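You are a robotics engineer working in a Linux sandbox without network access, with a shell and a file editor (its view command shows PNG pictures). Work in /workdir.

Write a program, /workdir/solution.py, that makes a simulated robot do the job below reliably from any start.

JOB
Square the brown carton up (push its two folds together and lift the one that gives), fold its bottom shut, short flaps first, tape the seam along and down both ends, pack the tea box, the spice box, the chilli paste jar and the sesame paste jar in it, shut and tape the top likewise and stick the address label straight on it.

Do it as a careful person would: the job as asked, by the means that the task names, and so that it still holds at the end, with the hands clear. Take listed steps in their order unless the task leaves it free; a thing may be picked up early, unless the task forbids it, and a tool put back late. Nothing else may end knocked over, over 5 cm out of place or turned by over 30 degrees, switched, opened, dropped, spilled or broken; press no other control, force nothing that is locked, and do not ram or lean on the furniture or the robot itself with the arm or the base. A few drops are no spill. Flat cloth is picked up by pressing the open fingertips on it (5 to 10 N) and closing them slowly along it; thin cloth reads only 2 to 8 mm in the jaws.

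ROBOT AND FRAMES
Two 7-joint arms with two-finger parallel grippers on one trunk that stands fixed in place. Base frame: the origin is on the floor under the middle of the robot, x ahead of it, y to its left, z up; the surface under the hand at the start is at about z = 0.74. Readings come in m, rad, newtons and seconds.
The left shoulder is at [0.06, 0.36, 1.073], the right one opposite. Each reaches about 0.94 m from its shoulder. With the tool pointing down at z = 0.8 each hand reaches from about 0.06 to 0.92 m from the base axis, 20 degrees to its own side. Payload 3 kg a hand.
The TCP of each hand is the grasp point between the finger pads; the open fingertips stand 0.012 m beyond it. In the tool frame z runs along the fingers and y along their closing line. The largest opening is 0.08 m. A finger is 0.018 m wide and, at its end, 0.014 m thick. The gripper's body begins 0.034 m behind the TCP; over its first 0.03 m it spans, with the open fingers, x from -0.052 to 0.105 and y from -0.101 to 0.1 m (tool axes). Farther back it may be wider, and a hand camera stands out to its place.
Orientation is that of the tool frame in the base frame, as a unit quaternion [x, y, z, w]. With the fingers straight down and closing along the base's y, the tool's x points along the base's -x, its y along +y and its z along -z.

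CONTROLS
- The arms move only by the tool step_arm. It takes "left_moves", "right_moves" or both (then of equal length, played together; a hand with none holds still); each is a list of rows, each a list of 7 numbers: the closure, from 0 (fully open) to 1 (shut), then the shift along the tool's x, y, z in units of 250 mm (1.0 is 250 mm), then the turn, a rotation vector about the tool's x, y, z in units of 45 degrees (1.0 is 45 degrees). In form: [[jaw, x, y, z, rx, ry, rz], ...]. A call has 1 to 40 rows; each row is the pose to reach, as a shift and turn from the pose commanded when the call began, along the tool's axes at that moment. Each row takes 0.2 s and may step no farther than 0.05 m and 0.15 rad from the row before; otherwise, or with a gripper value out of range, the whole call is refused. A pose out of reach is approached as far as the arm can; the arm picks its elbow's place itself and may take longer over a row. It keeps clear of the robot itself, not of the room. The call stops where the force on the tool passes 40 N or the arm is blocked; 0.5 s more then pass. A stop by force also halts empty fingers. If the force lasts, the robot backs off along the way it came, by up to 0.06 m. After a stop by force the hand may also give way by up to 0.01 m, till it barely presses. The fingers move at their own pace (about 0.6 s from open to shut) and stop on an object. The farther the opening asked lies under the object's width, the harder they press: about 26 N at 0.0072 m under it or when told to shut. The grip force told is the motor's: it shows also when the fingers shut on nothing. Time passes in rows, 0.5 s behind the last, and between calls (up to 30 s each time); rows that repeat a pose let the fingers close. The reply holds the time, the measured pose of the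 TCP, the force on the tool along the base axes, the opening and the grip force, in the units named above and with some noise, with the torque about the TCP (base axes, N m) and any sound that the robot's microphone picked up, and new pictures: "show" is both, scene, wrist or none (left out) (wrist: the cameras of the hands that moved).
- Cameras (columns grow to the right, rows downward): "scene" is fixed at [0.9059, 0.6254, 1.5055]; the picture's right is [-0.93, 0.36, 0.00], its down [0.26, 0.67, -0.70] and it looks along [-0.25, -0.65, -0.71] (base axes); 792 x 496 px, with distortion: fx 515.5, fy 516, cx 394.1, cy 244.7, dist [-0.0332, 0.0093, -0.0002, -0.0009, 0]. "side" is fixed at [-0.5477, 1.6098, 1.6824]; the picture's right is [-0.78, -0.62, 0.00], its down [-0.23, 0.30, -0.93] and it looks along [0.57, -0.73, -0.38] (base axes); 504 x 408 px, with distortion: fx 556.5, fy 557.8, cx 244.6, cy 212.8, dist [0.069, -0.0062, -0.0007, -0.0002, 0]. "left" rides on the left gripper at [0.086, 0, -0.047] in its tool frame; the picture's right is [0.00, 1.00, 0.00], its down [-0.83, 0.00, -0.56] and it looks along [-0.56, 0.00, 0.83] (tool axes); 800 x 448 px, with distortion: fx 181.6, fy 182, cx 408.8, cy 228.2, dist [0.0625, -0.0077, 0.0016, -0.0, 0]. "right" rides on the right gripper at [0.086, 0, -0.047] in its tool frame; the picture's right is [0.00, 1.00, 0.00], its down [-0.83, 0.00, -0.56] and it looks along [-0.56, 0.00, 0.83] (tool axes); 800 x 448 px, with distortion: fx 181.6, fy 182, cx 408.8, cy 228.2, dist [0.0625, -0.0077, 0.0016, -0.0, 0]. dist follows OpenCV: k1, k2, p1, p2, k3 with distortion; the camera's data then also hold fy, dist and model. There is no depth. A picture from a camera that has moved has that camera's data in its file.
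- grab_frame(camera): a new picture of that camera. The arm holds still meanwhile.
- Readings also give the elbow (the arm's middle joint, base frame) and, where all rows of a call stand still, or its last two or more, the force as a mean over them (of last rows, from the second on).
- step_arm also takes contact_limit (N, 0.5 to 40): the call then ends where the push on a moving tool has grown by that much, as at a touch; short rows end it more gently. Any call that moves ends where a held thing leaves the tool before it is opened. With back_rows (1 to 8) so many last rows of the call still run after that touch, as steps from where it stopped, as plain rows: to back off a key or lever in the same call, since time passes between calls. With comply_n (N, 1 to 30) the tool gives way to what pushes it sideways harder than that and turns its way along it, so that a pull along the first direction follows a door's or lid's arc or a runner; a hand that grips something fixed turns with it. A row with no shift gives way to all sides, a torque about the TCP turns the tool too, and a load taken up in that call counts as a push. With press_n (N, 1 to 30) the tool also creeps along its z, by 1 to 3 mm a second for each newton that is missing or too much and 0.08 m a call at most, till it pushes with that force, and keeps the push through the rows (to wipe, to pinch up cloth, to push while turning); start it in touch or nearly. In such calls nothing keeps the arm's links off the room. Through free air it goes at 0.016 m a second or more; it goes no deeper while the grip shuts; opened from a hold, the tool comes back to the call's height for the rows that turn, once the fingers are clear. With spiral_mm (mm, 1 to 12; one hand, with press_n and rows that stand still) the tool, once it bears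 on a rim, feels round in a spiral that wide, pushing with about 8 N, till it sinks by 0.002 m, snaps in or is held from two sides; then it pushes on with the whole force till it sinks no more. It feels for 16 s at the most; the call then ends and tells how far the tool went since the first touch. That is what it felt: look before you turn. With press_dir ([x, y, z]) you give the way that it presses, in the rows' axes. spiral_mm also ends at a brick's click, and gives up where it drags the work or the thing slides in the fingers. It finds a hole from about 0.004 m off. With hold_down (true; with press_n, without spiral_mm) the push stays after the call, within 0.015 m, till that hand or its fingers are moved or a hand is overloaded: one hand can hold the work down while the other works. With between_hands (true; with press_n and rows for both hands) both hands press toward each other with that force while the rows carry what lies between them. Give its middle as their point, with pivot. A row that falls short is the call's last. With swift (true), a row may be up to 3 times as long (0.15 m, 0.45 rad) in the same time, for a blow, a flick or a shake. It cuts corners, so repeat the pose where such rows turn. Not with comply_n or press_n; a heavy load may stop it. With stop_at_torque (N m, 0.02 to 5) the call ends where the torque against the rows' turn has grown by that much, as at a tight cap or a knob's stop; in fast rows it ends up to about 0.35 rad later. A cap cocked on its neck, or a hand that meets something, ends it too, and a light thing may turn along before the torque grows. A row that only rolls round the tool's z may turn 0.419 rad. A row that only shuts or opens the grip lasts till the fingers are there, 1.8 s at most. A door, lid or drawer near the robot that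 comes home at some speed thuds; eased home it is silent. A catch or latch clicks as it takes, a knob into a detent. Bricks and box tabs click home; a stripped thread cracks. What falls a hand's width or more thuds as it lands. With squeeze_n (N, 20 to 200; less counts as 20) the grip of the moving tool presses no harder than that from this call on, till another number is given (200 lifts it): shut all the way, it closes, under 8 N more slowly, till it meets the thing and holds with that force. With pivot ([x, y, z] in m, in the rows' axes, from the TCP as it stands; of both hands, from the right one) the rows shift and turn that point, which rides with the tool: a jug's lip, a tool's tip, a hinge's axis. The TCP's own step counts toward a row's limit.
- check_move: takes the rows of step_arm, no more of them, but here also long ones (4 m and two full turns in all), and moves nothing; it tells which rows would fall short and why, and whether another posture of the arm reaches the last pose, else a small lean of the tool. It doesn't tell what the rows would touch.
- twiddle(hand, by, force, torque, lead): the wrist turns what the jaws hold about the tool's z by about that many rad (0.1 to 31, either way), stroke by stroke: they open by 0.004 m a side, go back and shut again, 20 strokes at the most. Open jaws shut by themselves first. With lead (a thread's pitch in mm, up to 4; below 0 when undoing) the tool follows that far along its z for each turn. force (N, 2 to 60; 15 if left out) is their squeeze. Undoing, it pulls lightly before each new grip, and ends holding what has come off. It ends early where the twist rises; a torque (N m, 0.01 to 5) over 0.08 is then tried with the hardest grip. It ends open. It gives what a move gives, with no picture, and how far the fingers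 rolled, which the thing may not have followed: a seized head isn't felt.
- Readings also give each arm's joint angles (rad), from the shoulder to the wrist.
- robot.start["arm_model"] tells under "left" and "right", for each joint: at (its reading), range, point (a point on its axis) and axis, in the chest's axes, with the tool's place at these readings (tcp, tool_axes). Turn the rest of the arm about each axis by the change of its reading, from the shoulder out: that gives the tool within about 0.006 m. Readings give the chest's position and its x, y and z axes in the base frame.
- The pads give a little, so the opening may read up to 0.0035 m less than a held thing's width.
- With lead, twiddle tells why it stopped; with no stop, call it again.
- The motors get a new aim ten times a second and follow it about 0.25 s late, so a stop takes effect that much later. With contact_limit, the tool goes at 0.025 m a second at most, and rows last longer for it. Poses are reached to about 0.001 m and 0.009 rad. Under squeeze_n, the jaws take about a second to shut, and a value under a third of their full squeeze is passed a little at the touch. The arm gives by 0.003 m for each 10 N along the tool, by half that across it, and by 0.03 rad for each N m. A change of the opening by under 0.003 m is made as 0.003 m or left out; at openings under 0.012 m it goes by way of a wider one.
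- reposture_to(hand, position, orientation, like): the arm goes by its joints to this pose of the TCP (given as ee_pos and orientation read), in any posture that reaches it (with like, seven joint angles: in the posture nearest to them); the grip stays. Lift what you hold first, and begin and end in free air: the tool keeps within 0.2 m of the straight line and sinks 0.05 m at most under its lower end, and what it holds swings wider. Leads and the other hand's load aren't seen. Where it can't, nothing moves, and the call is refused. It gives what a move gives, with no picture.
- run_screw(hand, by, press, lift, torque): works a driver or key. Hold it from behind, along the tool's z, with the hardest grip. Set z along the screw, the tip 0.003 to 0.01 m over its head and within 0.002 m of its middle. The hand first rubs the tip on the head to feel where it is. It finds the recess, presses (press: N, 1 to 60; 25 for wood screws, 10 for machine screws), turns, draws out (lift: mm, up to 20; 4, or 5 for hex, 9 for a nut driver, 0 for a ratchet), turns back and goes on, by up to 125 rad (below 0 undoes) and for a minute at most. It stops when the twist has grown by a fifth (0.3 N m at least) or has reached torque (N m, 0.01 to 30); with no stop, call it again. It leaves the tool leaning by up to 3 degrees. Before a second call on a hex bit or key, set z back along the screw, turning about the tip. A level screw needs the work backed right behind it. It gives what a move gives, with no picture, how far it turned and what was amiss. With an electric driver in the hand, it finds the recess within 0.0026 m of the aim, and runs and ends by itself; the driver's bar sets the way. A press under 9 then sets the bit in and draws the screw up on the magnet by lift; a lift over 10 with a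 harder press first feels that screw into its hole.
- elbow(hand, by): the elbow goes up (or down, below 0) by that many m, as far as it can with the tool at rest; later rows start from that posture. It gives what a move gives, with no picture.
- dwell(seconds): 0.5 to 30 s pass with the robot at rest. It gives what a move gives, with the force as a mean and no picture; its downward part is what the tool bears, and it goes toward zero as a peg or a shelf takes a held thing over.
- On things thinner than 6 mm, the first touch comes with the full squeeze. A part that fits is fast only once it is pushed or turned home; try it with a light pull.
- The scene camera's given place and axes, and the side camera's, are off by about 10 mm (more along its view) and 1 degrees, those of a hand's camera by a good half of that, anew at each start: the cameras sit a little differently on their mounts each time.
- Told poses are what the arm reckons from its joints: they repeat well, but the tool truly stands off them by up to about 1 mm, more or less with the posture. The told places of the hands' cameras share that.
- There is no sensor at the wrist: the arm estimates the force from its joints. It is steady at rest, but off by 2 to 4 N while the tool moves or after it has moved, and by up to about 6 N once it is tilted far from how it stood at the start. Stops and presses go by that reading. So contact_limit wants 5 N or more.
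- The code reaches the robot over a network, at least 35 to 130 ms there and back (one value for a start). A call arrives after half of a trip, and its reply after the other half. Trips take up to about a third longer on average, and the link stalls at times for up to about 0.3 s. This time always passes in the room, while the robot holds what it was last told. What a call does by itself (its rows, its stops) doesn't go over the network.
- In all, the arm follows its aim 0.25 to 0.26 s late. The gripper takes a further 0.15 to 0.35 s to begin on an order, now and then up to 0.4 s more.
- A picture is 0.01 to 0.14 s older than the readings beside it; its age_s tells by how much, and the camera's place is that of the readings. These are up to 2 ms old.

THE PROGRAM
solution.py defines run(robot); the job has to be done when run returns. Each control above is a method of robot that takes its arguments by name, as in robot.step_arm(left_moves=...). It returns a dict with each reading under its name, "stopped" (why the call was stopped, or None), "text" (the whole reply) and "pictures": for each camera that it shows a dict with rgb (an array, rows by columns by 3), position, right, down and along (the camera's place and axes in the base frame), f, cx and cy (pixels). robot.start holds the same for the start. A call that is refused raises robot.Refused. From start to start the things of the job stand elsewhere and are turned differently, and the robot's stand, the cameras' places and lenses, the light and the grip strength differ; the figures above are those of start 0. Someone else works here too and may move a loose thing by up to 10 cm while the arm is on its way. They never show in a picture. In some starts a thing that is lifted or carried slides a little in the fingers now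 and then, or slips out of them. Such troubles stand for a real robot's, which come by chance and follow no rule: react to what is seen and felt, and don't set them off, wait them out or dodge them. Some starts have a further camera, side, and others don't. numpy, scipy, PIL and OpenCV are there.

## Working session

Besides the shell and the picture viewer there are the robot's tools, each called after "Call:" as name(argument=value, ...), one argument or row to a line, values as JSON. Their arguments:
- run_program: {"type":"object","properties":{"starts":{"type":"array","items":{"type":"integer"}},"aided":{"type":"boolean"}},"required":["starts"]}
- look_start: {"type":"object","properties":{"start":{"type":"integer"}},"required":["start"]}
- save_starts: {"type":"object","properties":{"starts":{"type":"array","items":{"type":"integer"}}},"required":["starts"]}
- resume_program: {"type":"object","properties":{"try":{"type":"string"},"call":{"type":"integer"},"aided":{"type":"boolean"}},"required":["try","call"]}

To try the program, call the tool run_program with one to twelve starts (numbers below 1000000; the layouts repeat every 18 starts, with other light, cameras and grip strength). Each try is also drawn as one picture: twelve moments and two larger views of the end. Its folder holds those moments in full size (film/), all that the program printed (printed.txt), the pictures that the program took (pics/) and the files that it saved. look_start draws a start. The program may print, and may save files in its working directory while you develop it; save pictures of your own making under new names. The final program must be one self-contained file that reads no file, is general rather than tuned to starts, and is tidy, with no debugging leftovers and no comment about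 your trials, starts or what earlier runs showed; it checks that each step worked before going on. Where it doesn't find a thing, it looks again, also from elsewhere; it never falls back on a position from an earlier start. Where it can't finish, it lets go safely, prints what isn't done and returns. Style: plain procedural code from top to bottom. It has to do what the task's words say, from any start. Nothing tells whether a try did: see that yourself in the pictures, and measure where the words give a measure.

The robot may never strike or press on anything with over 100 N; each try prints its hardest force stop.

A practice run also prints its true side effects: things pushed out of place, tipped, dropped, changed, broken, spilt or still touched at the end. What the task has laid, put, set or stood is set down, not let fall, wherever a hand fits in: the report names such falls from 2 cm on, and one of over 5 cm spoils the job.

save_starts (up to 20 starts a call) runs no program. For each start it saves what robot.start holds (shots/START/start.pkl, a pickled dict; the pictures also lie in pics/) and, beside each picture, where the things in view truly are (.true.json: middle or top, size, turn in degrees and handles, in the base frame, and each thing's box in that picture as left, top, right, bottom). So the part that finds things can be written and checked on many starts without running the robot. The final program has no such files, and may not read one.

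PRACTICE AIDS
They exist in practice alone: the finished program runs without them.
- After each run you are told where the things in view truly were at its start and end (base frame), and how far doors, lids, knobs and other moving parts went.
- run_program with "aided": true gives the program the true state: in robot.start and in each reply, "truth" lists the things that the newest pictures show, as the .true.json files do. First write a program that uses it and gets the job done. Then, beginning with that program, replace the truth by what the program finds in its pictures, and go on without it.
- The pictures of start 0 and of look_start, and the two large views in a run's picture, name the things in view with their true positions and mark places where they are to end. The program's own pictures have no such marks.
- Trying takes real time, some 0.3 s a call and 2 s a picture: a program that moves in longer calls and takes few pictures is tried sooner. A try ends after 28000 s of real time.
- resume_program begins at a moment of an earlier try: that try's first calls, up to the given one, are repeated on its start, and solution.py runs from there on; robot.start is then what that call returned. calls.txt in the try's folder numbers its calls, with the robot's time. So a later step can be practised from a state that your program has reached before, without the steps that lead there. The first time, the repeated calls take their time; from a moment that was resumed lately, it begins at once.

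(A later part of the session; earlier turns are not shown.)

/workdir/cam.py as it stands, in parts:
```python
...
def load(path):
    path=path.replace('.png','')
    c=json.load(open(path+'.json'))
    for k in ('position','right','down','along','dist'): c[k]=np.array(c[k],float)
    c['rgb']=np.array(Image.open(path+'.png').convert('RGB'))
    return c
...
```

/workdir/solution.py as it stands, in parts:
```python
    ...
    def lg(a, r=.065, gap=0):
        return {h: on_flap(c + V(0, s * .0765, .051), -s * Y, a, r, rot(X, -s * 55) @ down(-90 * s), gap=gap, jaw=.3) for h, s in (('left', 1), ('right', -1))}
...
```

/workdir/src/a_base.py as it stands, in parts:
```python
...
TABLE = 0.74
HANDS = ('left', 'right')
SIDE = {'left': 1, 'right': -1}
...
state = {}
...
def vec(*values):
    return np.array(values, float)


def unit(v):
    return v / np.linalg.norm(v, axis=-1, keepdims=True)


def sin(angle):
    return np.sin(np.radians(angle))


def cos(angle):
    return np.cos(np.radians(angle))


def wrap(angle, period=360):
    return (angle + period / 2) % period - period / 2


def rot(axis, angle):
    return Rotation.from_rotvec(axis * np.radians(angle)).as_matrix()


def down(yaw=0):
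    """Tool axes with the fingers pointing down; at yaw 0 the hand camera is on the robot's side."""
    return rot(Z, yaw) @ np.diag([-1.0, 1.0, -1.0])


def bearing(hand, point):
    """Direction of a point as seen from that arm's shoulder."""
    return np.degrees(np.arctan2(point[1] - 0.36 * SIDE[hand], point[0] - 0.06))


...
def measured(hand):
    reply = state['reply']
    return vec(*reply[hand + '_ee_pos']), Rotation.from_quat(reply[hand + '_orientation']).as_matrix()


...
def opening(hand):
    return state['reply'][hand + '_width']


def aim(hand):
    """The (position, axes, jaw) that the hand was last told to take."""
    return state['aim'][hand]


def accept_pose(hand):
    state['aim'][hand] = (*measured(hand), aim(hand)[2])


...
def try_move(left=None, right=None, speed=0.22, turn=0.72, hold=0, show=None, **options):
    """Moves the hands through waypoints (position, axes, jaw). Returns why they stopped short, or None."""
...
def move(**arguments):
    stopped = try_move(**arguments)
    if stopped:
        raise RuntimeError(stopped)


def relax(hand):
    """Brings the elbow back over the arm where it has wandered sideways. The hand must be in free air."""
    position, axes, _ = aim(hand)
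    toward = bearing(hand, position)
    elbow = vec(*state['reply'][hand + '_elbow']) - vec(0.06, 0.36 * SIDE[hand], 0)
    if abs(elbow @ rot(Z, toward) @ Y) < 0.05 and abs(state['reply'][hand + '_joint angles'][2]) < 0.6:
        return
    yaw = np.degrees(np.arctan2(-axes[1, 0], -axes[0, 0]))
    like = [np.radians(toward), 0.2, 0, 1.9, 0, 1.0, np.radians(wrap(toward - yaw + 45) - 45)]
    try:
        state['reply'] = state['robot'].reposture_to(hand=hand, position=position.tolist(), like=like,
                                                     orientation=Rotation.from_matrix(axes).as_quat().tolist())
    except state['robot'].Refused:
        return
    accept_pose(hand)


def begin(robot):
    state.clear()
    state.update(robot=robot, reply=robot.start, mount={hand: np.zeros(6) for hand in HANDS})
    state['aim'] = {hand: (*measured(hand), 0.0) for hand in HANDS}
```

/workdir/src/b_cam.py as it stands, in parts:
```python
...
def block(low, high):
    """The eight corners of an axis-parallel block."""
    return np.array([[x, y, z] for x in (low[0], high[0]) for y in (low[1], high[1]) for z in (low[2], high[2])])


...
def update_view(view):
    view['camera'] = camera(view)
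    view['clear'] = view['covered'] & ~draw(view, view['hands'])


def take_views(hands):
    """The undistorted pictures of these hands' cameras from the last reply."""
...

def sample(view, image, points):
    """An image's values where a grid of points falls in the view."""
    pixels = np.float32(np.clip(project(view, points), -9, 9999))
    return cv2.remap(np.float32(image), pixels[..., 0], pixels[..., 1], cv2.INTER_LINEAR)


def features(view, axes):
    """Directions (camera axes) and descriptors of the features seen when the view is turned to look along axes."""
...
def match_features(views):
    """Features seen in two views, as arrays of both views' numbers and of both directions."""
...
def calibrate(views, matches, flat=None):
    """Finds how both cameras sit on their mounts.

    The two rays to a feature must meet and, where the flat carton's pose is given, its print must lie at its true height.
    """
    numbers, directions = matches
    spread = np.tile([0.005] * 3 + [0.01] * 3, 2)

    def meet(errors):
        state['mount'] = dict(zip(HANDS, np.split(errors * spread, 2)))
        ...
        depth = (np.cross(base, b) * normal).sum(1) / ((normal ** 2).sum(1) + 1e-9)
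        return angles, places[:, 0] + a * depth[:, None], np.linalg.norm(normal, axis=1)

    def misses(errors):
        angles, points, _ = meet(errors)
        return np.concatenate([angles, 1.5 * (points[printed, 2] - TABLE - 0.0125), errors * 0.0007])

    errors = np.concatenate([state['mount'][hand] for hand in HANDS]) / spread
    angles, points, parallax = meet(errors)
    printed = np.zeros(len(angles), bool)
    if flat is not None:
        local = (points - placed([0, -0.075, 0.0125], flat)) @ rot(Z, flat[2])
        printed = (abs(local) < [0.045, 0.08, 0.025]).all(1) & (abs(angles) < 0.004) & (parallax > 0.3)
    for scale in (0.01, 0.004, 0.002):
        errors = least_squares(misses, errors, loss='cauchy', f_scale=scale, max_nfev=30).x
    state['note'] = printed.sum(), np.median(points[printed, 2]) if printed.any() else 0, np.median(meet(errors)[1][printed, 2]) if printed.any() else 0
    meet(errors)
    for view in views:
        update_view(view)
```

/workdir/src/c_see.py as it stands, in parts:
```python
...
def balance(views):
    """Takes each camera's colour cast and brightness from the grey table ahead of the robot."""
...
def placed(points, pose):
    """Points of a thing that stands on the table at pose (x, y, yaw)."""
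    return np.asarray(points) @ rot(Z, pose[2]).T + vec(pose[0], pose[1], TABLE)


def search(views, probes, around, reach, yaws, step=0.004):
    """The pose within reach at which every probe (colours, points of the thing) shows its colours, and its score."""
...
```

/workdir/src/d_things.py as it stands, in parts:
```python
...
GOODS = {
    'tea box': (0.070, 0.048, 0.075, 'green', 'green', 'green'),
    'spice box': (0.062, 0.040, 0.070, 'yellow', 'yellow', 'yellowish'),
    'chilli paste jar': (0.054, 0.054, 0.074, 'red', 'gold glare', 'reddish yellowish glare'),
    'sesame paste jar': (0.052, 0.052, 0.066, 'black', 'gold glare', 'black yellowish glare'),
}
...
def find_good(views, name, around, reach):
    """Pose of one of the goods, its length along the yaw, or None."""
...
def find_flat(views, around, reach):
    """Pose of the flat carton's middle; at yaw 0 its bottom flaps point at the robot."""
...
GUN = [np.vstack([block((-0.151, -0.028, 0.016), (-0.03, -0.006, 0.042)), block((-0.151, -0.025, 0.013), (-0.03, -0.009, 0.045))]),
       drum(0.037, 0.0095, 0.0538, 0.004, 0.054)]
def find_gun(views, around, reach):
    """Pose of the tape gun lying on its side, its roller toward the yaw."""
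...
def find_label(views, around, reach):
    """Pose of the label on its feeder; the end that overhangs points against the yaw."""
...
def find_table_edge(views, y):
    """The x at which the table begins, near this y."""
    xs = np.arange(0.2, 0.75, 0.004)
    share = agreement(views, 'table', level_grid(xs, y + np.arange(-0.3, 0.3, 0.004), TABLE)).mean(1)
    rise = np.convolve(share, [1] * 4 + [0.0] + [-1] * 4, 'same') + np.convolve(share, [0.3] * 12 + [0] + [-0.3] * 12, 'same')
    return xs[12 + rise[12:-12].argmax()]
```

```bash
cd /workdir; python3 - <<'EOF'
s=open('/workdir/src/a_base.py').read()
a=s.index("def relax"); b=s.index("def begin")
s=s[:a]+'''def move_both(path, **arguments):
    """Moves each hand through the waypoints that path(hand) gives."""
    move(**{hand: path(hand) for hand in HANDS}, **arguments)


def shifted(pose, by, jaw=None):
    return pose[0] + by, pose[1], pose[2] if jaw is None else jaw


def at_height(pose, height):
    return shifted(pose, Z * (height - pose[0][2]))


def heading(axes):
    return np.degrees(np.arctan2(-axes[1, 0], -axes[0, 0]))


def twist(hand, position, axes):
    """How far a downward hand's last joint is from the middle of its range, which ends at 164 degrees."""
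    return wrap(heading(axes) - bearing(hand, position) + 45 * SIDE[hand])


def stretch(hand, position, axes):
    """Distance from the shoulder to the wrist, which cannot pass 0.72."""
    arm = position - 0.207 * axes[:, 2] - vec(0.06, 0.36 * SIDE[hand], 1.073)
    return np.linalg.norm(arm - 0.088 * unit(arm - (arm @ axes[:, 2]) * axes[:, 2]))


def route(hand, goal):
    """Waypoints to a goal that turn a downward hand the way its last joint allows."""
    position, axes, _ = aim(hand)
    turn = twist(hand, *goal[:2]) + bearing(hand, goal[0]) - twist(hand, position, axes) - bearing(hand, position)
    return [((position + goal[0]) / 2, down(heading(axes) + turn / 2), goal[2]), goal] if abs(turn) > 150 else [goal]


def relax(hand):
    """Brings the elbow back over the arm where it has wandered sideways. The hand must be in free air."""
    position, axes, _ = aim(hand)
    if abs(state['reply'][hand + '_joint angles'][2]) < 0.55:
        return
    like = [np.radians(-SIDE[hand] * bearing(hand, position)), 0.2, 0, 1.9, 0, 1.0,
            np.radians(SIDE[hand] * twist(hand, position, axes) - 45)]
    try:
        state['reply'] = state['robot'].reposture_to(hand=hand, position=position.tolist(), like=list(map(float, like)),
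                                                     orientation=Rotation.from_matrix(axes).as_quat().tolist())
    except state['robot'].Refused:
        return
    if state['reply']['stopped']:
        accept_pose(hand)


'''+s[b:]
open('/workdir/src/a_base.py','w').write(s)
s=open('/workdir/src/b_cam.py').read()
s=s.replace('''def sample(view''','''def look(**poses):
    """Moves the named hands to these poses and returns their views."""
    move(**{hand: route(hand, pose) for hand, pose in poses.items()}, hold=1, show='wrist')
    for hand in poses:
        if aim(hand)[2] < 1:
            accept_pose(hand)
    return take_views(poses)


def sample(view''')
a=s.index("    state['note'] = printed"); b=s.index("    for view in views:\n        update_view(view)",a)
s=s[:a]+"    angles, points, parallax = meet(errors)\n"+s[b:]+"    return points[(abs(angles) < 0.003) & (parallax > 0.2)]\n"
s=s.replace("Finds how both cameras sit on their mounts.","Finds how both cameras sit on their mounts, and returns the places of the features.")
open('/workdir/src/b_cam.py','w').write(s)
EOF
cat >> src/d_things.py <<'EOF'


def find_tube(views, around):
    """Pose of the wall that the opened carton lies on, and the angle to which its short walls are raised."""
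    def shape(values):
        lower, upper = vec(0, 0, 0.0017), vec(0, -0.152 * cos(values[3]), 0.0017 + 0.152 * sin(values[3]))
        long, short = block((-0.126, -0.105, -0.0017), (0.126, 0.105, 0.0017)), block((-0.122, -0.108, 0), (0.122, 0.108, 0))
        return [placed(part, values) for part in (long + lower, long + upper, np.vstack([short + lower, short + upper]))]

    fits = []
    for raised in (85, 60, 35, 8):
        corners = np.vstack(shape((0, 0, 0, raised))[:2])[::2] - Z * TABLE
        pose, _ = search(views, [('brown', 0.9 * corners + 0.1 * corners.mean(0))], around, 0.12, around[2] + np.arange(-30, 31, 5))
        fits.append(fit(views, shape, 'brown', (*pose, raised), (0.03, 0.03, 10, 20), (14, 10, 6, 3, 3)))
        if fits[-1][1] > 0.8:
            break
    values, share = max(fits, key=lambda entry: entry[1])
    state['note'] = (share,)
    return values if share > 0.5 else None


# Half the carton's length and width, from its middle to the middle of a wall.
LONG, SHORT = 0.1065, 0.0765
FLAPS = {'left': Y, 'right': -Y, 'far': X, 'near': -X}


def hinge(flap):
    """Distance of an upper flap's hinge from the standing carton's axis, and its height over the table."""
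    long_flap = state['carton']['lengthwise'] == (flap in HANDS)
    return (SHORT if long_flap else LONG), state['carton']['middle'] + (0.051 if long_flap else 0.047)


def carton_panels(values):
    """The standing carton's solids for (x, y, yaw, skew, sway of the flaps it stands on, four upper flap angles)."""
    middle, half = state['carton']['middle'], vec(hinge('far')[0], hinge('left')[0]) + 0.0015
    solids = [block((*-half, middle - 0.05), (*half, middle + 0.048))]
    for (flap, outward), angle in zip(FLAPS.items(), values[5:]):
        distance, height = hinge(flap)
        panels = [(height, Z * cos(angle) - outward * sin(angle))]
        if middle > 0.1:
            panels.append((2 * middle - height, unit(abs(outward) * sin(values[4]) * (distance == SHORT) - Z)))
        for level, along in panels:
            across, width = np.cross(outward, Z), LONG + SHORT - distance - 0.003
            solids.append(outward * distance + Z * level + block((0, -width, -0.0017), (0.075, width, 0.0017))
                          @ [along, across, np.cross(along, across)])
    return [placed(solid + np.outer(solid[:, 1], X) * sin(values[3]), values) for solid in solids]


def find_carton(views):
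    """Updates what is known of the standing carton. Tells whether it was seen as expected."""
    carton = state['carton']
    angles = [carton['flaps'][flap] for flap in FLAPS]
    spread, spans = (0.02, 0.02, 8, 3, 3, *[15] * 4), (12, 8, 5, 3, 3)
    values, share = fit(views, carton_panels, 'brown orange', (*carton['pose'], 0, 0, *angles), spread, spans)
    if share < 0.8:
        corners = np.vstack([0.85 * solid + 0.15 * solid.mean(0) for solid in carton_panels((0, 0, 0, 0, 0, *angles))])
        corners[:, 2] = (corners[:, 2] - TABLE).round(2)
        pose, _ = search(views, [('brown orange', corners)], carton['pose'], 0.13, carton['pose'][2] + np.arange(-40, 41, 5))
        values, share = max((values, share), fit(views, carton_panels, 'brown orange', (*pose, 0, 0, *angles), spread, spans),
                            key=lambda entry: entry[1])
    state['note'] = (share, values[4] / 100)
    if share > 0.55:
        carton.update(pose=values[:3], skew=values[3], flaps=dict(zip(FLAPS, values[5:])))
    return share > 0.55
EOF
cat > src/e_steps.py <<'EOF'


# ---------------------------------------------------------------- looking round

WORK_YAW = -10


def fingertips_on(point, normal, axes, jaw=1, gap=0):
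    """The pose at which the fingertips stand gap off a surface with that outward normal."""
    gap += (0.054 - 0.04 * jaw) * abs(normal @ axes[:, 1]) + 0.0087 * abs(normal @ axes[:, 0])
    return point + gap * normal - 0.0123 * axes[:, 2], axes, jaw


def leaning(hand, yaw, lean):
    """Axes of a hand that reaches in from its own side with the fingers side by side and the camera outside."""
    return rot(Z, yaw) @ rot(X, -SIDE[hand] * lean) @ down(-90 * SIDE[hand])


def look_from_sides(around, height):
    views = look(**{hand: (vec(around[0] - 0.02, around[1] + 0.15 * SIDE[hand], height), leaning(hand, 0, 12), 0)
                    for hand in HANDS})
    for hand in HANDS:
        relax(hand)
    return views


def look_for(name, find, around, height):
    """Looks at a place from both sides till find() answers, higher up each time."""
    for rise in (0, 0.05, 0.1):
        found = find(look_from_sides(around[:2] - vec(rise, 0), height + rise))
        if found is not None and found is not False:
            return found
    raise RuntimeError(f'the {name} is not to be seen as it should be')


def survey():
    """Calibrates the cameras, finds all things, and picks the places to work at and to keep the goods."""
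    move_both(lambda hand: at_height(aim(hand), max(1.04, aim(hand)[0][2])))
    views = []
    for rise in (0, 0.07):
        for x, y, z, lean, yaw in ((0.52, 0.23, 1.1, 0, 0), (0.66, 0.16, 1.04, 0, 85), (0.66, 0.19, 1.08, 0, 170),
                                   (0.6, 0.23, 1.04, 20, 90), (0.66, 0.22, 1.04, 0, 0)):
            views += look(**{hand: (vec(x - rise, side * y, z + rise), rot(X, -side * lean) @ down(-side * yaw), 0)
                             for hand, side in SIDE.items()})
        matches = match_features(views[-10:])
        calibrate(views[-10:], matches)
        balance(views)
        points = calibrate(views[-10:], matches, find_flat(views[-10:], (0.62, -0.05), 0.35))
        for view in views:
            update_view(view)
        places = {name: find_good(views, name, (0.65, 0.1), 0.45) for name in GOODS}
        places.update({'carton': find_flat(views, (0.62, -0.05), 0.35), 'tape gun': find_gun(views, (0.65, -0.25), 0.45),
                       'label': find_label(views, (0.75, -0.25), 0.45)})
        missing = [name for name, pose in places.items() if pose is None]
        if not missing:
            break
    else:
        raise RuntimeError('not found: ' + ', '.join(missing))
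    y = max(0.03, placed(np.vstack(GUN), places['tape gun'])[:, 1].max() + 0.4, places['label'][1] + 0.4)
    state['spot'] = vec(max(0.56, find_table_edge(views, y) + 0.137), y)
    front = max(0.48, find_table_edge(views, y + 0.6) + 0.075)
    state['bays'] = [vec(front + dx, y + dy) for dy in (0.645, 0.54) for dx in (0.1, 0)]
    board = points[(abs(points - [0.95, 0, TABLE + 0.17]) < [0.35, 0.3, 0.08]).all(1)]
    state['board'] = np.median(board[:, 0] - 0.36 * (board[:, 2] - TABLE)) if len(board) > 20 else np.inf
    state['places'] = places


# ---------------------------------------------------------------- handling the goods

def jaw_for(width):
    return max(0.0, 1 - width / 0.08)


def clearance(name, grasp):
    """How far the hand stays from the other goods and from the leaflet's board at this grasp."""
    position, axes, jaw = grasp
    half = 0.04 * (1 - jaw)
    hand = [(x, side * (half + y), z) for side in (1, -1) for x in (-0.009, 0.009)
            for y, z in ((0, 0.012), (0.014, 0.012), (0, -0.015), (0.02, -0.015))]
    hand += [(x, y, z) for x in (-0.03, 0.03) for y in np.linspace(-0.1, 0.1, 9) for z in (-0.04, -0.11)]
    hand += [(x, y, z) for y in (-0.02, 0.02) for x, z in ((-0.053, -0.045), (0.095, -0.05), (0.115, -0.07))]
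    points = position + np.array(hand) @ axes.T
    gaps = [state['board'] + 0.36 * (points[:, 2] - TABLE) - points[:, 0] - 0.01]
    for other in GOODS.keys() - {name}:
        pose, size = state['places'][other], vec(*GOODS[other][:3]) / 2
        local = abs((points - placed(Z * size[2], pose)) @ rot(Z, pose[2]))
        if size[0] == size[1]:
            local[:, 0], local[:, 1] = np.hypot(local[:, 0], local[:, 1]), 0
        gaps.append((local - size).max(1))
    return np.min(gaps)


def choose_grasp(name, depth, across_only):
    """The left hand's best grasp, and the good's yaw relative to the hand's."""
    length, width, height = GOODS[name][:3]
    pose, options = state['places'][name], []
    position = placed(Z * (height - depth), pose)
    for turn in range(0, 360, 10 if length == width else 180 if across_only else 90):
        span = length if turn % 180 == 90 else width
        for tilt in (0, 10, -10, 18, -18, 25, -25, 32, -32):
            grasp = position, down(pose[2] + turn) @ rot(Y, tilt), jaw_for(span + 0.018)
            if stretch('left', position + Z * 0.1, grasp[1]) > 0.702 or abs(twist('left', *grasp[:2])) > 145:
                continue
            travel = np.degrees(Rotation.from_matrix(aim('left')[1].T @ grasp[1]).magnitude())
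            cost = abs(tilt) + travel / 12 + 600 * (span - width) - 6000 * min(0.012, clearance(name, grasp))
            options.append((cost, grasp, turn))
    if not options:
        raise RuntimeError(f'the {name} is out of reach')
    return min(options, key=lambda option: option[0])[1:]


def seek_good(name):
    """Finds a good that isn't where it was, looking from farther off."""
    around = state['places'][name]
    for back, yaw in ((0.05, 0), (0.12, -60), (0.12, 50)):
        spot = vec(*around[:2], 1.06) - rot(Z, bearing('left', around)) @ X * max(back, np.hypot(*around[:2] - [0.06, 0.36]) - 0.7)
        pose = find_good(look(left=(spot, down(yaw), 0)), name, around, 0.3)
        if pose is not None:
            return pose
    raise RuntimeError(f'the {name} is not to be found')


def pick_good(name, depth, across_only):
    """Takes a good with the left hand, after a close look, and lifts it. Returns the grasp and the good's turn in it."""
    for _ in range(6):
        grasp, _ = choose_grasp(name, depth, across_only)
        move(left=route('left', at_height(grasp, max(aim('left')[0][2] - 0.1, TABLE + 0.15))))
        pose = find_good(look(left=at_height(shifted(grasp, 0, 0), TABLE + 0.125)), name, state['places'][name], 0.03)
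        if pose is None:
            state['places'][name] = seek_good(name)
            continue
        state['places'][name] = pose
        grasp, turn = choose_grasp(name, depth, across_only)
        move(left=route('left', at_height(grasp, TABLE + 0.11)))
        if not try_move(left=grasp, speed=0.06):
            try_move(left=shifted(grasp, 0, 1), hold=3, squeeze_n=20)
        span = GOODS[name][0 if turn % 180 == 90 else 1]
        if abs(opening('left') - span) < 0.007 and not try_move(left=shifted(grasp, Z * 0.1), speed=0.1):
            return grasp, turn
        move(left=[(None, None, grasp[2])] * 4 + [at_height(grasp, TABLE + 0.17)])
    raise RuntimeError(f'the {name} does not stay in the fingers')


def set_down(name, pose):
    """Lowers the held good till it stands, lets go and lifts the hand away. Tells whether it was still held."""
    held = not try_move(left=shifted(pose, Z * 0.015), speed=0.08)
    if held:
        try_move(left=pose, speed=0.025, contact_limit=7)
    jaw = jaw_for(opening('left') + 0.009)
    move(left=[(None, None, jaw)] * 3 + [shifted(aim('left'), Z * 0.1, jaw)], speed=0.15)
    return held


def clear_goods():
    """Stands the goods aside, out of the way of the arms."""
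    waiting = list(GOODS)
    for bay in state['bays']:
        name = max(waiting, key=lambda name: clearance(name, choose_grasp(name, 0.016, False)[0]))
        waiting.remove(name)
        for _ in range(3):
            grasp, turn = pick_good(name, 0.016, False)
            yaw = state['places'][name][2] + turn
            wide = turn % 180 == 90 and 'box' in name
            goal = min((0, 180) if wide else (-90, 90), key=lambda angle: abs(wrap(angle - yaw)) + 90 * (angle > 0))
            pose = vec(*bay, grasp[0][2]), rot(Z, goal - yaw) @ grasp[1], 1
            if not try_move(left=route('left', shifted(pose, Z * 0.1))):
                set_down(name, pose)
                state['places'][name] = vec(*bay, 90)
                break
            state['places'][name] = vec(*aim('left')[0][:2], 0)
            state['places'][name] = seek_good(name)
        else:
            raise RuntimeError(f'the {name} could not be stood aside')


# ---------------------------------------------------------------- opening the carton

def look_at_flat():
    around = state['places']['carton']
    state['places']['carton'] = look_for('flat carton', lambda views: find_flat(views, around, 0.15), around, TABLE + 0.26)
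    return state['places']['carton']


def slide_flat():
    """Slides the flat carton to the working place under the fingertips of both hands."""
    goal = vec(*state['spot'] - [0, 0.075], 0)
    for _ in range(6):
        pose = look_at_flat()
        if np.linalg.norm((pose - goal)[:2]) < 0.015 and abs(pose[2]) < 5:
            return
        turn = np.clip(pose[2], -90, 90)
        start = np.clip(pose[2], -45, 45)

        def touch(hand, share, height):
            yaw = start - turn * share
            return fingertips_on(placed((0, 0.11 * SIDE[hand], height), (*(pose + (goal - pose) * share)[:2], yaw)),
                                 Z, leaning(hand, yaw, 3), 0.5)

        move_both(lambda hand: touch(hand, 0, 0.035))
        move_both(lambda hand: touch(hand, 0, 0.006), speed=0.04)
        move_both(lambda hand: [touch(hand, share, 0.006) for share in np.linspace(0, 1, 12)] + [touch(hand, 1, 0.006), touch(hand, 1, 0.04)],
                  speed=0.12, turn=0.5)
    raise RuntimeError('the flat carton does not follow the fingers')


def square_up():
    """Pushes the two folds together, lifts the right one over and past upright, and lets it spring back square."""
    flat = state['places']['carton']
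    tube, peak = vec(*placed(Y * 0.075, flat)[:2], flat[2], 2), 136
    for _ in range(4):
        def edge_at(hand, y, z, lean):
            axes = leaning(hand, tube[2], lean)
            return placed((0, y, z), tube) - axes @ vec(-0.0087, 0, 0.0123), axes, 0

        def push(hand, angle, slack=0):
            if hand == 'left':
                y = np.interp(angle, (12, 40, 83, 90, 105, 120, 136, 150), (0.098, 0.102, 0.107, 0.116, 0.137, 0.165, 0.25, 0.28))
                return edge_at(hand, y + slack, np.interp(angle, (30, 90), (0.003, 0.012)), np.interp(angle, (30, 80), (8, 30)))
            radius = slack + np.interp(angle, (12, 40, 90, 120), (0.143, 0.145, 0.146, 0.148))
            return edge_at(hand, -0.105 - radius * cos(angle), 0.0035 + radius * sin(angle),
                           np.interp(angle, (0, 40, 90, 136), (22, 28, 25, 10)))

        start = tube[3] if tube[3] > 10 else 2
        move_both(lambda hand: [at_height(push(hand, start, 0.02), aim(hand)[0][2] - 0.05), shifted(push(hand, start, 0.02), Z * 0.03)])
        move_both(lambda hand: push(hand, start, 0.017), speed=0.05)
        move_both(lambda hand: push(hand, start), speed=0.02)
        move_both(lambda hand: [push(hand, angle) for angle in np.linspace(start, peak, 34)], speed=0.1, hold=6)
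        move(right=[push('right', angle, 0.012) for angle in np.linspace(peak - 6, 66, 10)], speed=0.1)
        move_both(lambda hand: at_height(aim(hand), TABLE + 0.22))
        around = tube
        tube = look_for('opened carton', lambda views: find_tube(views, around), around, TABLE + 0.3)
        if tube[3] > 73:
            state['tube'] = tube
            return
        peak += 5 * (tube[3] > 55)
    raise RuntimeError('the carton does not stay square')


def between_hands(hand, middle, yaw, roll, half, jaw, droop=0):
    """A level hand's pose with its fingertips flat on a wall, half off the middle; roll turns it about the line of push."""
    outward = rot(Z, yaw) @ Y * SIDE[hand]
    axes = rot(Z, yaw) @ rot(Y, roll) @ rot(X, -90 * SIDE[hand]) @ down() @ rot(Y, -droop * sin(roll))
    return fingertips_on(middle + outward * half, outward, axes, jaw)


def stand_up():
    """Takes the lying carton between the hands and stands it bottom up."""
    tube = state['tube']
    start, end = placed((0, -0.106 * cos(tube[3]), 0.108), tube), vec(*state['spot'] + [0.03, 0], TABLE + 0.127)

    def grip(hand, middle, share, half=0.105):
        return between_hands(hand, middle, tube[2] * (1 - share), 90 * share, half, 0.45, 5)

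    move_both(lambda hand: grip(hand, start + Z * 0.14, 0, 0.15))
    move_both(lambda hand: grip(hand, start, 0, 0.135), speed=0.12)
    move_both(lambda hand: grip(hand, start, 0), speed=0.04, hold=2)
    move_both(lambda hand: [grip(hand, start + Z * 0.085, 0), grip(hand, end + Z * 0.05, 1)], speed=0.1, turn=0.5)
    move_both(lambda hand: grip(hand, end, 1), speed=0.05)
    move_both(lambda hand: [grip(hand, end, 1, 0.112), grip(hand, end, 1, 0.14), grip(hand, end + Z * 0.18, 1, 0.15)], speed=0.15)
    state['carton'] = dict(pose=vec(*state['spot'], 0), lengthwise=False, middle=0.126, flaps=dict.fromkeys(FLAPS, 0))


# ---------------------------------------------------------------- flaps

def look_at_carton():
    carton = state['carton']
    around = carton['pose']
    look_for('carton', find_carton, around, TABLE + carton['middle'] + 0.25)
    if np.linalg.norm((carton['pose'] - around)[:2]) > 0.04:
        look_for('carton', find_carton, carton['pose'], TABLE + carton['middle'] + 0.25)
    return carton


def on_carton(x, y, z):
    """A point given from the middle of the standing carton's shut upper face."""
    return placed((x, y, state['carton']['middle'] + 0.0527 + z), state['carton']['pose'])


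def on_flap(flap, angle, radius, axes, jaw=1, gap=0, inside=False):
    """The pose at which the fingertips touch a flap that is bent inward by angle."""
    distance, height = hinge(flap)
    outward = rot(Z, state['carton']['pose'][2]) @ FLAPS[flap]
    point = placed(Z * height, state['carton']['pose']) + outward * (distance - radius * sin(angle)) + Z * radius * cos(angle)
    return fingertips_on(point, (outward * cos(angle) + Z * sin(angle)) * (-1 if inside else 1), axes, jaw, gap + 0.0017)


def lift_hands():
    move_both(lambda hand: at_height(aim(hand), max(aim(hand)[0][2], on_carton(0, 0, 0.11)[2])))


def fold_short_flaps(peak):
    """Folds both short flaps in at once, past flat, so that they stay more than half shut."""
    carton = look_at_carton()

    def push(hand, angle, gap=0, beyond=0):
        axes = rot(Z, carton['pose'][2]) @ rot(X, -SIDE[hand] * np.interp(angle, (90, 125), (42, 32))) @ down()
        return on_flap(hand, angle, beyond + np.interp(angle, (60, 135), (0.05, 0.032)), axes, gap=gap)

    start = min(carton['flaps'][hand] for hand in HANDS)
    move_both(lambda hand: push(hand, start, 0.03, 0.05))
    move_both(lambda hand: [push(hand, start, 0.02)] + [push(hand, angle) for angle in np.linspace(start, peak, 12)], speed=0.07, hold=8)
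    move_both(lambda hand: [push(hand, angle, 0.003) for angle in np.linspace(peak, 35, 7)], speed=0.1)
    lift_hands()
    carton['flaps'].update(dict.fromkeys(HANDS, peak / 2))


def spread_flaps():
    """Bends the left and right flaps out and down, so that they stay level."""
    carton = look_at_carton()

    def push(hand, angle, gap=0, radius=0.06):
        return on_flap(hand, angle, radius, leaning(hand, carton['pose'][2], np.interp(angle, (-160, -90, 0), (25, 15, 12))), gap=gap, inside=True)

    start = max(carton['flaps'][hand] for hand in HANDS)
    move_both(lambda hand: push(hand, start, 0.015, 0.1))
    move_both(lambda hand: [push(hand, start, 0.015)] + [push(hand, angle) for angle in np.linspace(start, -165, 16)], speed=0.08, hold=5)
    move_both(lambda hand: [push(hand, angle, 0.003) for angle in np.linspace(-165, -65, 9)], speed=0.1)
    lift_hands()
    carton['flaps'].update(dict.fromkeys(HANDS, -85))


def raise_flaps():
    """Lifts the spread left and right flaps from below till they stay upright."""
    carton = look_at_carton()

    def push(hand, angle, radius=0.066):
        return on_flap(hand, angle, radius, leaning(hand, carton['pose'][2], 58), jaw=0.3)

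    start = min(carton['flaps'][hand] for hand in HANDS) - 14
    move_both(lambda hand: shifted(push(hand, start, 0.1), Z * 0.06))
    move_both(lambda hand: [push(hand, start, 0.1), push(hand, start)], speed=0.1)
    move_both(lambda hand: [push(hand, angle) for angle in np.linspace(start, 16, 22)], speed=0.06, hold=4)
    move_both(lambda hand: push(hand, -25, 0.075), speed=0.1)
    lift_hands()
    carton['flaps'].update(dict.fromkeys(HANDS, 0))


def turn_carton():
    """Gives the carton a quarter turn on the table by one of its upright long flaps."""
    carton = look_at_carton()
    flap, way, yaw = ('right', -1, 0) if carton['lengthwise'] else ('near', 1, WORK_YAW)
    start, goal = carton['pose'], vec(*state['spot'], yaw + 90 * way)
    (distance, height), angle = hinge(flap), carton['flaps'][flap]
    point = FLAPS[flap] * (distance - 0.055 * sin(angle)) + Z * (height + 0.055 * cos(angle))
    axes = rot(np.cross(FLAPS[flap], Z), angle) @ down(135 - 45 * way)

    def pinch(share, rise, jaw):
        pose = start + (goal - start) * share
        return placed(point + Z * rise, pose), rot(Z, pose[2]) @ axes, jaw

    move(left=shifted(aim('left'), Y * 0.13), right=pinch(0, 0.06, 0.5))
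    move(right=pinch(0, 0, 0.5), speed=0.1)
    move(right=pinch(0, 0, 1), hold=4, squeeze_n=200)
    move(right=[pinch(share, 0.001, 1) for share in np.linspace(0, 1, 20)])
    move(right=[pinch(1, 0, 0.5)] * 4 + [pinch(1, 0.06, 0.5)], speed=0.15)
    order = ['far', 'left', 'near', 'right']
    carton.update(pose=vec(*state['spot'], yaw), lengthwise=not carton['lengthwise'],
                  flaps={order[(index + way) % 4]: carton['flaps'][name] for index, name in enumerate(order)})


def fold_long_flaps():
    """Holds both short flaps flat with the left hand and folds the long flaps over them, the right one first."""
    carton = look_at_carton()
    yaw = carton['pose'][2]

    def push(hand, angle, gap=0, lean=55, beyond=0):
        radius = beyond + np.interp(angle, (0, 45, 90), (0.068, 0.055, 0.043))
        return on_flap(hand, angle, radius, leaning(hand, yaw, lean), jaw=0, gap=gap)

    def sweep(hand):
        return [push(hand, angle) for angle in np.linspace(carton['flaps'][hand], 90, 14)]

    def ready(hand, beyond=0):
        return push(hand, carton['flaps'][hand], 0.02, beyond=beyond)

    press = fingertips_on(on_carton(0.028 * sin(carton['skew']), 0.028, -0.0055), Z, leaning('left', yaw, 7), 0)
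    move(left=shifted(press, Z * 0.1), right=ready('right', 0.05))
    move(left=press, right=ready('right'), speed=0.06)
    move(right=sweep('right'), speed=0.05, hold=2)
    move(left=shifted(press, Z * 0.11), speed=0.12)
    move(left=[shifted(press, Z * 0.11 + Y * 0.05), ready('left', 0.05)], right=[push('right', 90, 0, lean) for lean in (55, 30, 6)])
    move(left=ready('left'), right=push('right', 90, -0.001, 6), speed=0.1)
    move(left=sweep('left'), speed=0.05, hold=5)
    move_both(lambda hand: [push(hand, angle, 0.003, 55 if hand == 'left' else 6) for angle in range(80, 20, -10)], speed=0.1)
    lift_hands()
    carton['flaps'].update(left=47, right=47, far=85, near=85)


def turn_over():
    """Takes the carton between the hands by its long walls and turns it end over end onto its taped bottom."""
    carton = look_at_carton()
    start, end = placed(Z * 0.118, carton['pose']), vec(*state['spot'], TABLE + 0.0625)

    def grip(hand, middle, share, half=0.0745):
        yaw = carton['pose'][2] + (WORK_YAW - carton['pose'][2]) * share
        return between_hands(hand, middle, yaw, 180 * share - 90, half, 0.2, 6)

    move_both(lambda hand: grip(hand, start + Z * 0.12, 0, 0.11))
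    move_both(lambda hand: grip(hand, start, 0, 0.095), speed=0.08)
    move_both(lambda hand: grip(hand, start, 0), speed=0.03, hold=2)
    move_both(lambda hand: [grip(hand, start + Z * 0.06, 0), grip(hand, start + Z * 0.06, 0.5), grip(hand, end + Z * 0.08, 1)], speed=0.1, turn=0.6)
    move_both(lambda hand: grip(hand, end, 1), speed=0.05)
    move_both(lambda hand: [grip(hand, end, 1, 0.082), grip(hand, end, 1, 0.1), grip(hand, end + Z * 0.19, 1, 0.11)], speed=0.15)
    carton.update(pose=vec(*state['spot'], WORK_YAW), middle=0.0527, flaps=dict.fromkeys(FLAPS, 0))


def pack_goods():
    """Stands the goods in the carton, a box and a jar on each short flap of its bottom."""
    slots = {'tea box': (0.046, -0.031), 'spice box': (-0.046, -0.033),
             'chilli paste jar': (-0.046, 0.037), 'sesame paste jar': (0.046, 0.04)}
    for name, slot in slots.items():
        height = GOODS[name][2]
        depth = min(0.012, height - 0.063)
        carton = look_at_carton()
        grasp, turn = pick_good(name, depth, True)
        yaw = carton['pose'][2] - 90
        pose = placed((*slot, 0.008 + height - depth), carton['pose']), rot(Z, yaw - state['places'][name][2] - turn) @ grasp[1], 1
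        move(left=[at_height(aim('left'), pose[0][2] + 0.14), *route('left', shifted(pose, Z * 0.14))])
        set_down(name, pose)
        state['places'][name] = vec(*pose[0][:2], yaw)


# ---------------------------------------------------------------- taping

ROLLER = vec(0.1415, -0.051, 0.029)


def gun_grasp(pose):
    """The hand leans back so that the handle's end rests under the camera and the gun cannot swivel."""
    return placed((-0.05, -0.017, 0.029), pose), down(pose[2]) @ rot(Y, -15), 1


def pick_gun():
    for _ in range(5):
        around = state['places']['tape gun']
        pose = find_gun(look(right=(placed((-0.075, -0.017, 0.17), around), down(around[2]), 0)), around, 0.13)
        if pose is None:
            pose = find_gun(look(right=(vec(around[0] - 0.12, around[1] + 0.1, 1.08), down(), 0)), around, 0.3)
        if pose is None:
            break
        state['places']['tape gun'] = pose
        if np.linalg.norm((pose - around)[:2]) > 0.03:
            continue
        grasp = gun_grasp(pose)
        move(right=shifted(grasp, Z * 0.05, 0.4))
        if not try_move(right=shifted(grasp, 0, 0.4), speed=0.05):
            try_move(right=grasp, hold=4, squeeze_n=200)
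            if abs(opening('right') - 0.022) < 0.005 and not try_move(right=shifted(grasp, Z * 0.15), speed=0.08):
                return
        move(right=[(None, None, 0.3)] * 4 + [shifted(grasp, Z * 0.15, 0.3)])
    raise RuntimeError('the tape gun could not be taken')


def roller_at(x, z, pitch):
    """The right hand's pose that brings the roller to that point over the seam, the gun pointing down by pitch."""
    offset, turn = state['held']
    axes = rot(Z, state['carton']['pose'][2]) @ rot(Y, pitch) @ rot(X, 90) @ turn.T
    return on_carton(x, 0, z) - axes @ (offset + turn @ ROLLER), axes, 1


def inspect_gun():
    """Holds the gun over the carton and sees with the left camera how it sits in the right hand."""
    move(left=(on_carton(0.02, 0.2, 0.26), leaning('left', 0, 40), 0),
         right=[at_height(aim('right'), on_carton(0, 0, 0.2)[2]), shifted(roller_at(0.05, 0.1, 80), -Y * 0.15), roller_at(0.06, 0.09, 85)])
    views = look(left=aim('left'))
    views += look(left=(on_carton(-0.11, 0.09, 0.24), rot(Z, -20) @ rot(Y, -35) @ down(), 0))
    position, axes = measured('right')
    offset, turn = state['held']

    def held(values):
        change = Rotation.from_rotvec(values[3:], degrees=True).as_matrix()
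        return values[:3] + change @ offset, change @ turn

    def shape(values):
        return [position + (held(values)[0] + part @ held(values)[1].T) @ axes.T for part in GUN]

    values, share = fit(views, shape, 'red orange', np.zeros(6), (0.005, 0.0005, 0.005, 0.5, 5, 0.5), (14, 8, 4, 3))
    print('gun in hand', np.round(values * [1000, 1000, 1000, 1, 1, 1], 1), round(share, 2))
    state['held'] = held(values)
    return share > 0.4


def return_gun():
    offset, turn = state['held']
    home = state['places']['tape gun']
    axes = rot(Z, home[2]) @ turn.T
    pose = placed(Z * 0, home) - axes @ offset, axes, 1
    move(right=[at_height(pose, on_carton(0, 0, 0.15)[2]), shifted(pose, Z * 0.05)], speed=0.18)
    move(right=shifted(pose, Z * 0.001), speed=0.04)
    move(right=[(None, None, 0.4)] * 4 + [shifted(pose, Z * 0.05, 0.4)], speed=0.08)
    move(right=at_height(aim('right'), on_carton(0, 0, 0.12)[2]))


def tape_seam():
    """Rolls the tape up the far end, along the seam and down the near end, while the left hand holds the carton."""
    carton = look_at_carton()
    yaw = carton['pose'][2]
    pick_gun()
    position, axes, _ = gun_grasp((0, 0, 0))
    state['held'] = axes.T @ (Z * TABLE - position), axes.T
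    inspect_gun()
    on_seam = fingertips_on(on_carton(-0.07, 0, 0), Z, rot(Z, yaw) @ rot(Y, -7) @ down(), 0.2)
    move(left=shifted(on_seam, Z * 0.08), right=roller_at(0.14, 0.04, 80))
    move(left=on_seam, right=roller_at(0.135, -0.055, 86), speed=0.06)
    move(right=roller_at(0.117, -0.055, 86), speed=0.02, hold=1, show='scene')
    move(right=[roller_at(0.117, -0.004, 86)] + [roller_at(0.107 + 0.01 * cos(a), 0.01 * sin(a) - 0.001, 86) for a in (30, 60, 90)]
         + [roller_at(0.035, 0.009, 96)], speed=0.03, show='scene')
    axes = rot(Z, yaw) @ rot(X, -55) @ down()
    astride = on_carton(0, 0.055, -0.004) - axes @ vec(0, -0.03, 0.0123), axes, 0.25
    move(left=[shifted(on_seam, Z * 0.07), shifted(on_seam, vec(0, 0.16, 0.07)), shifted(astride, vec(0, 0.05, 0.07)), shifted(astride, Z * 0.04)])
    move(left=astride, speed=0.04, show='scene')
    move(right=roller_at(-0.107, 0.009, 70), speed=0.04, show='scene')
    move(right=[roller_at(-0.108 - 0.01 * sin(a), 0.01 * cos(a) - 0.001, 70 - 0.55 * a) for a in range(10, 91, 10)], speed=0.1, show='scene')
    move(right=roller_at(-0.118, -0.055, 20), speed=0.03, show='scene')
    move(right=[roller_at(-0.118, -0.055, pitch) for pitch in range(25, 61, 5)], speed=0.1, hold=1, show='scene')
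    move(right=[roller_at(-0.14, -0.055, 60), roller_at(-0.14, 0.06, 50)], speed=0.12)
    move(left=[shifted(astride, Z * 0.03), shifted(astride, vec(0, 0.08, 0.12))])
    move(right=shifted(roller_at(0, 0.1, 40), -Y * 0.15))
    return_gun()
    carton['flaps'] = dict.fromkeys(FLAPS, 90)


# ---------------------------------------------------------------- the job

STEPS = [
    ('find the things', survey),
    ('stand the goods aside', clear_goods),
    ('bring the carton to the working place', slide_flat),
    ('square the carton up', square_up),
    ('stand the carton bottom up', stand_up),
    ("fold the bottom's short flaps", lambda: fold_short_flaps(118)),
    ('turn the carton lengthwise', turn_carton),
    ("fold the bottom's long flaps", fold_long_flaps),
    ('tape the bottom', tape_seam),
    ('turn the carton over', turn_over),
    ('turn the carton crosswise', turn_carton),
    ("spread the top's short flaps", spread_flaps),
    ('turn the carton lengthwise', turn_carton),
    ("spread the top's long flaps", spread_flaps),
    ('pack the goods', pack_goods),
    ("raise the top's long flaps", raise_flaps),
    ('turn the carton crosswise', turn_carton),
    ("raise the top's short flaps", raise_flaps),
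    ("fold the top's short flaps", lambda: fold_short_flaps(104)),
    ('turn the carton lengthwise', turn_carton),
    ("fold the top's long flaps", fold_long_flaps),
    ('tape the top', tape_seam),
    ('look', look_at_carton),
]
EOF
cat > dev/devtail.py <<'EOF'


# ======== development harness
import pickle, traceback, io, contextlib, base64
np.set_printoptions(precision=3, suppress=True, linewidth=200)
DEV = {'n': 0, 'T': {}}
def mm(v): return ','.join('%.0f' % (1000 * x) for x in v)
def truth_line(r):
    T = {t['name']: t for t in r.get('truth') or []}
    DEV['T'].update(T); out = []
    if 'brown carton' in T: t = T['brown carton']; out.append(f"C{mm(t['centre'])} y{t['yaw']:.0f} t{t['tilt']}")
    if 'brown carton inside' in T: out.append('I' + mm(T['brown carton inside']['top']))
    a = {''.join(w[0] for w in n.split()[2:]): t['now'] for n, t in T.items() if 'now' in t}
    w = a.get('lw', a.get('rw', 180 - a.get('bw', np.nan)))
    return ' '.join(out) + ' w%.0f' % w + ''.join(f' {e}:' + '/'.join('%.0f' % a[k + e + 'f'] if k + e + 'f' in a else '.' for k in 'fblr') for e in 'bt') if a else ' '.join(out)
class Spy:
    def __init__(self, robot): self.robot = robot; self.start = robot.start; self.Refused = robot.Refused
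    def __getattr__(self, name):
        def call(**kw):
            if DEV.get('scene') and name == 'step_arm' and 'show' not in kw: kw['show'] = 'scene'
            r = getattr(self.robot, name)(**kw); DEV['n'] += 1
            hs = [h for h in HANDS if h + '_moves' in kw or kw.get('hand') == h or np.linalg.norm(r[h + '_wrist_force']) > 7]
            extra = [l for l in r['text'].split('\n') if l and not l.startswith(('t:', 'left_', 'right_', 'chest', 'left joints', 'right joints', 'stops so'))]
            def one(h):
                e = vec(*r[h + '_ee_pos']) - aim(h)[0]
                return f"{h[0]}:{mm(r[h + '_ee_pos'])}" + (f" e{mm(e)}" if abs(e).max() > .0015 else '') + f" F{mm(vec(*r[h + '_wrist_force']) / 1000)} w{r[h + '_width'] * 1000:.0f}"
            print(f"[{DEV['n']}]", '' if name == 'step_arm' else name, *map(one, hs), '!!' + '; '.join(extra)[:150] if extra else '', '|' + truth_line(r) if kw.get('show') and r.get('truth') else '')
            return r
        return call
def spy_on(fname, key=None):
    f = globals()[fname]
    def g(views, *a):
        res = f(views, *a); c = state.get('carton')
        if fname == 'find_carton': txt = f"{res} {mm(c['pose'][:2])} y{c['pose'][2]:.1f} sk{c.get('skew', 0):.1f} " + '/'.join('%.0f' % c['flaps'][k] for k in FLAPS)
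        else: txt = 'None' if res is None else mm(res[:2]) + ' ' + ' '.join('%.1f' % x for x in res[2:])
        t = DEV['T'].get(key or a[0])
        print('  *', fname[5:], a[0] if not key else '', txt, '(' + ' '.join('%.0f' % (100 * x) for x in state.get('note', ())) + ')', f"true {mm(t.get('centre', t.get('top')))} y{t['yaw']:.0f} t{t.get('tilt', '')}" if t else '', truth_line(state['reply']).split(' w')[-1] if fname in ('find_carton', 'find_tube') else '')
        return res
    globals()[fname] = g
for _f, _k in (('find_good', None), ('find_flat', 'brown carton'), ('find_tube', 'brown carton'), ('find_carton', 'brown carton inside'), ('find_gun', 'red tape gun'), ('find_label', 'address label')): spy_on(_f, _k)
def run(robot):
    buf = io.StringIO(); marks = {}
    with contextlib.redirect_stdout(buf):
        try:
            begin(Spy(robot))
            if SAVED:
                s = pickle.loads(base64.b64decode(SAVED)); DEV['n'] = s.pop('calls'); state.update(s)
            for i, (name, step) in list(enumerate(STEPS))[FIRST:LAST + 1]:
                marks[i] = pickle.dumps({**{k: v for k, v in state.items() if k not in ('robot', 'reply', 'views')}, 'calls': DEV['n']})
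                print(f"=== {i} {name} t={state['reply']['t']}"); DEV['scene'] = i in SCENE
                step()
            marks[i + 1] = pickle.dumps({**{k: v for k, v in state.items() if k not in ('robot', 'reply', 'views')}, 'calls': DEV['n']})
            print('=== END', state['reply']['t'])
        except Exception: print('=== FAILED', ' < '.join(f'{f.name}:{f.lineno}' for f in traceback.extract_tb(__import__('sys').exc_info()[2])[::-1][:5]), traceback.format_exc().strip().split('\n')[-1])
    open('log.txt', 'w').write(buf.getvalue()); pickle.dump(marks, open('marks.pkl', 'wb'))
EOF
cat > b.py <<'EOF'
"""b.py FIRST LAST [run dir] [scene=1,2] [x=extra.py]: builds the development solution"""
import sys, glob, pickle, base64, py_compile
a = [x for x in sys.argv[1:] if '=' not in x]; o = dict(x.split('=') for x in sys.argv[1:] if '=' in x)
saved = ''
if len(a) > 2:
    m = pickle.load(open(f'/workdir/runs/{a[2]}/marks.pkl', 'rb'))[int(o.get('mark', a[0]))]; saved = base64.b64encode(m).decode(); print('resume at call', pickle.loads(m)['calls'])
s = ''.join(open(f).read() for f in sorted(glob.glob('/workdir/src/*.py')))
if 'x' in o: s += '\n' + open(o['x']).read()
s += f"\nFIRST, LAST, SAVED, SCENE = {a[0]}, {a[1]}, '{saved}', [{o.get('scene', '')}]\n" + open('/workdir/dev/devtail.py').read()
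open('/workdir/solution.py', 'w').write(s); py_compile.compile('/workdir/solution.py', doraise=True)
EOF
cat > lg.sh <<'EOF'
#!/bin/bash
# lg.sh RUN [from [to]] : brief log, or the full log of these steps
f=$(ls -d /workdir/runs/$1* | sort -V | tail -1)/log.txt
if [ -z "$2" ]; then grep -E '^===|!!|^  \*|^[a-z]' $f | grep -v 'heard: rip' | sed 's/  */ /g' | cut -c1-200; else awk -v a=$2 -v b=${3:-$2} '/^=== [0-9]/{s=$2} s>=a&&s<=b' $f | sed 's/  */ /g' | cut -c1-230; fi
EOF
chmod +x lg.sh; python3 b.py 0 30
```

```text
(no output)
```

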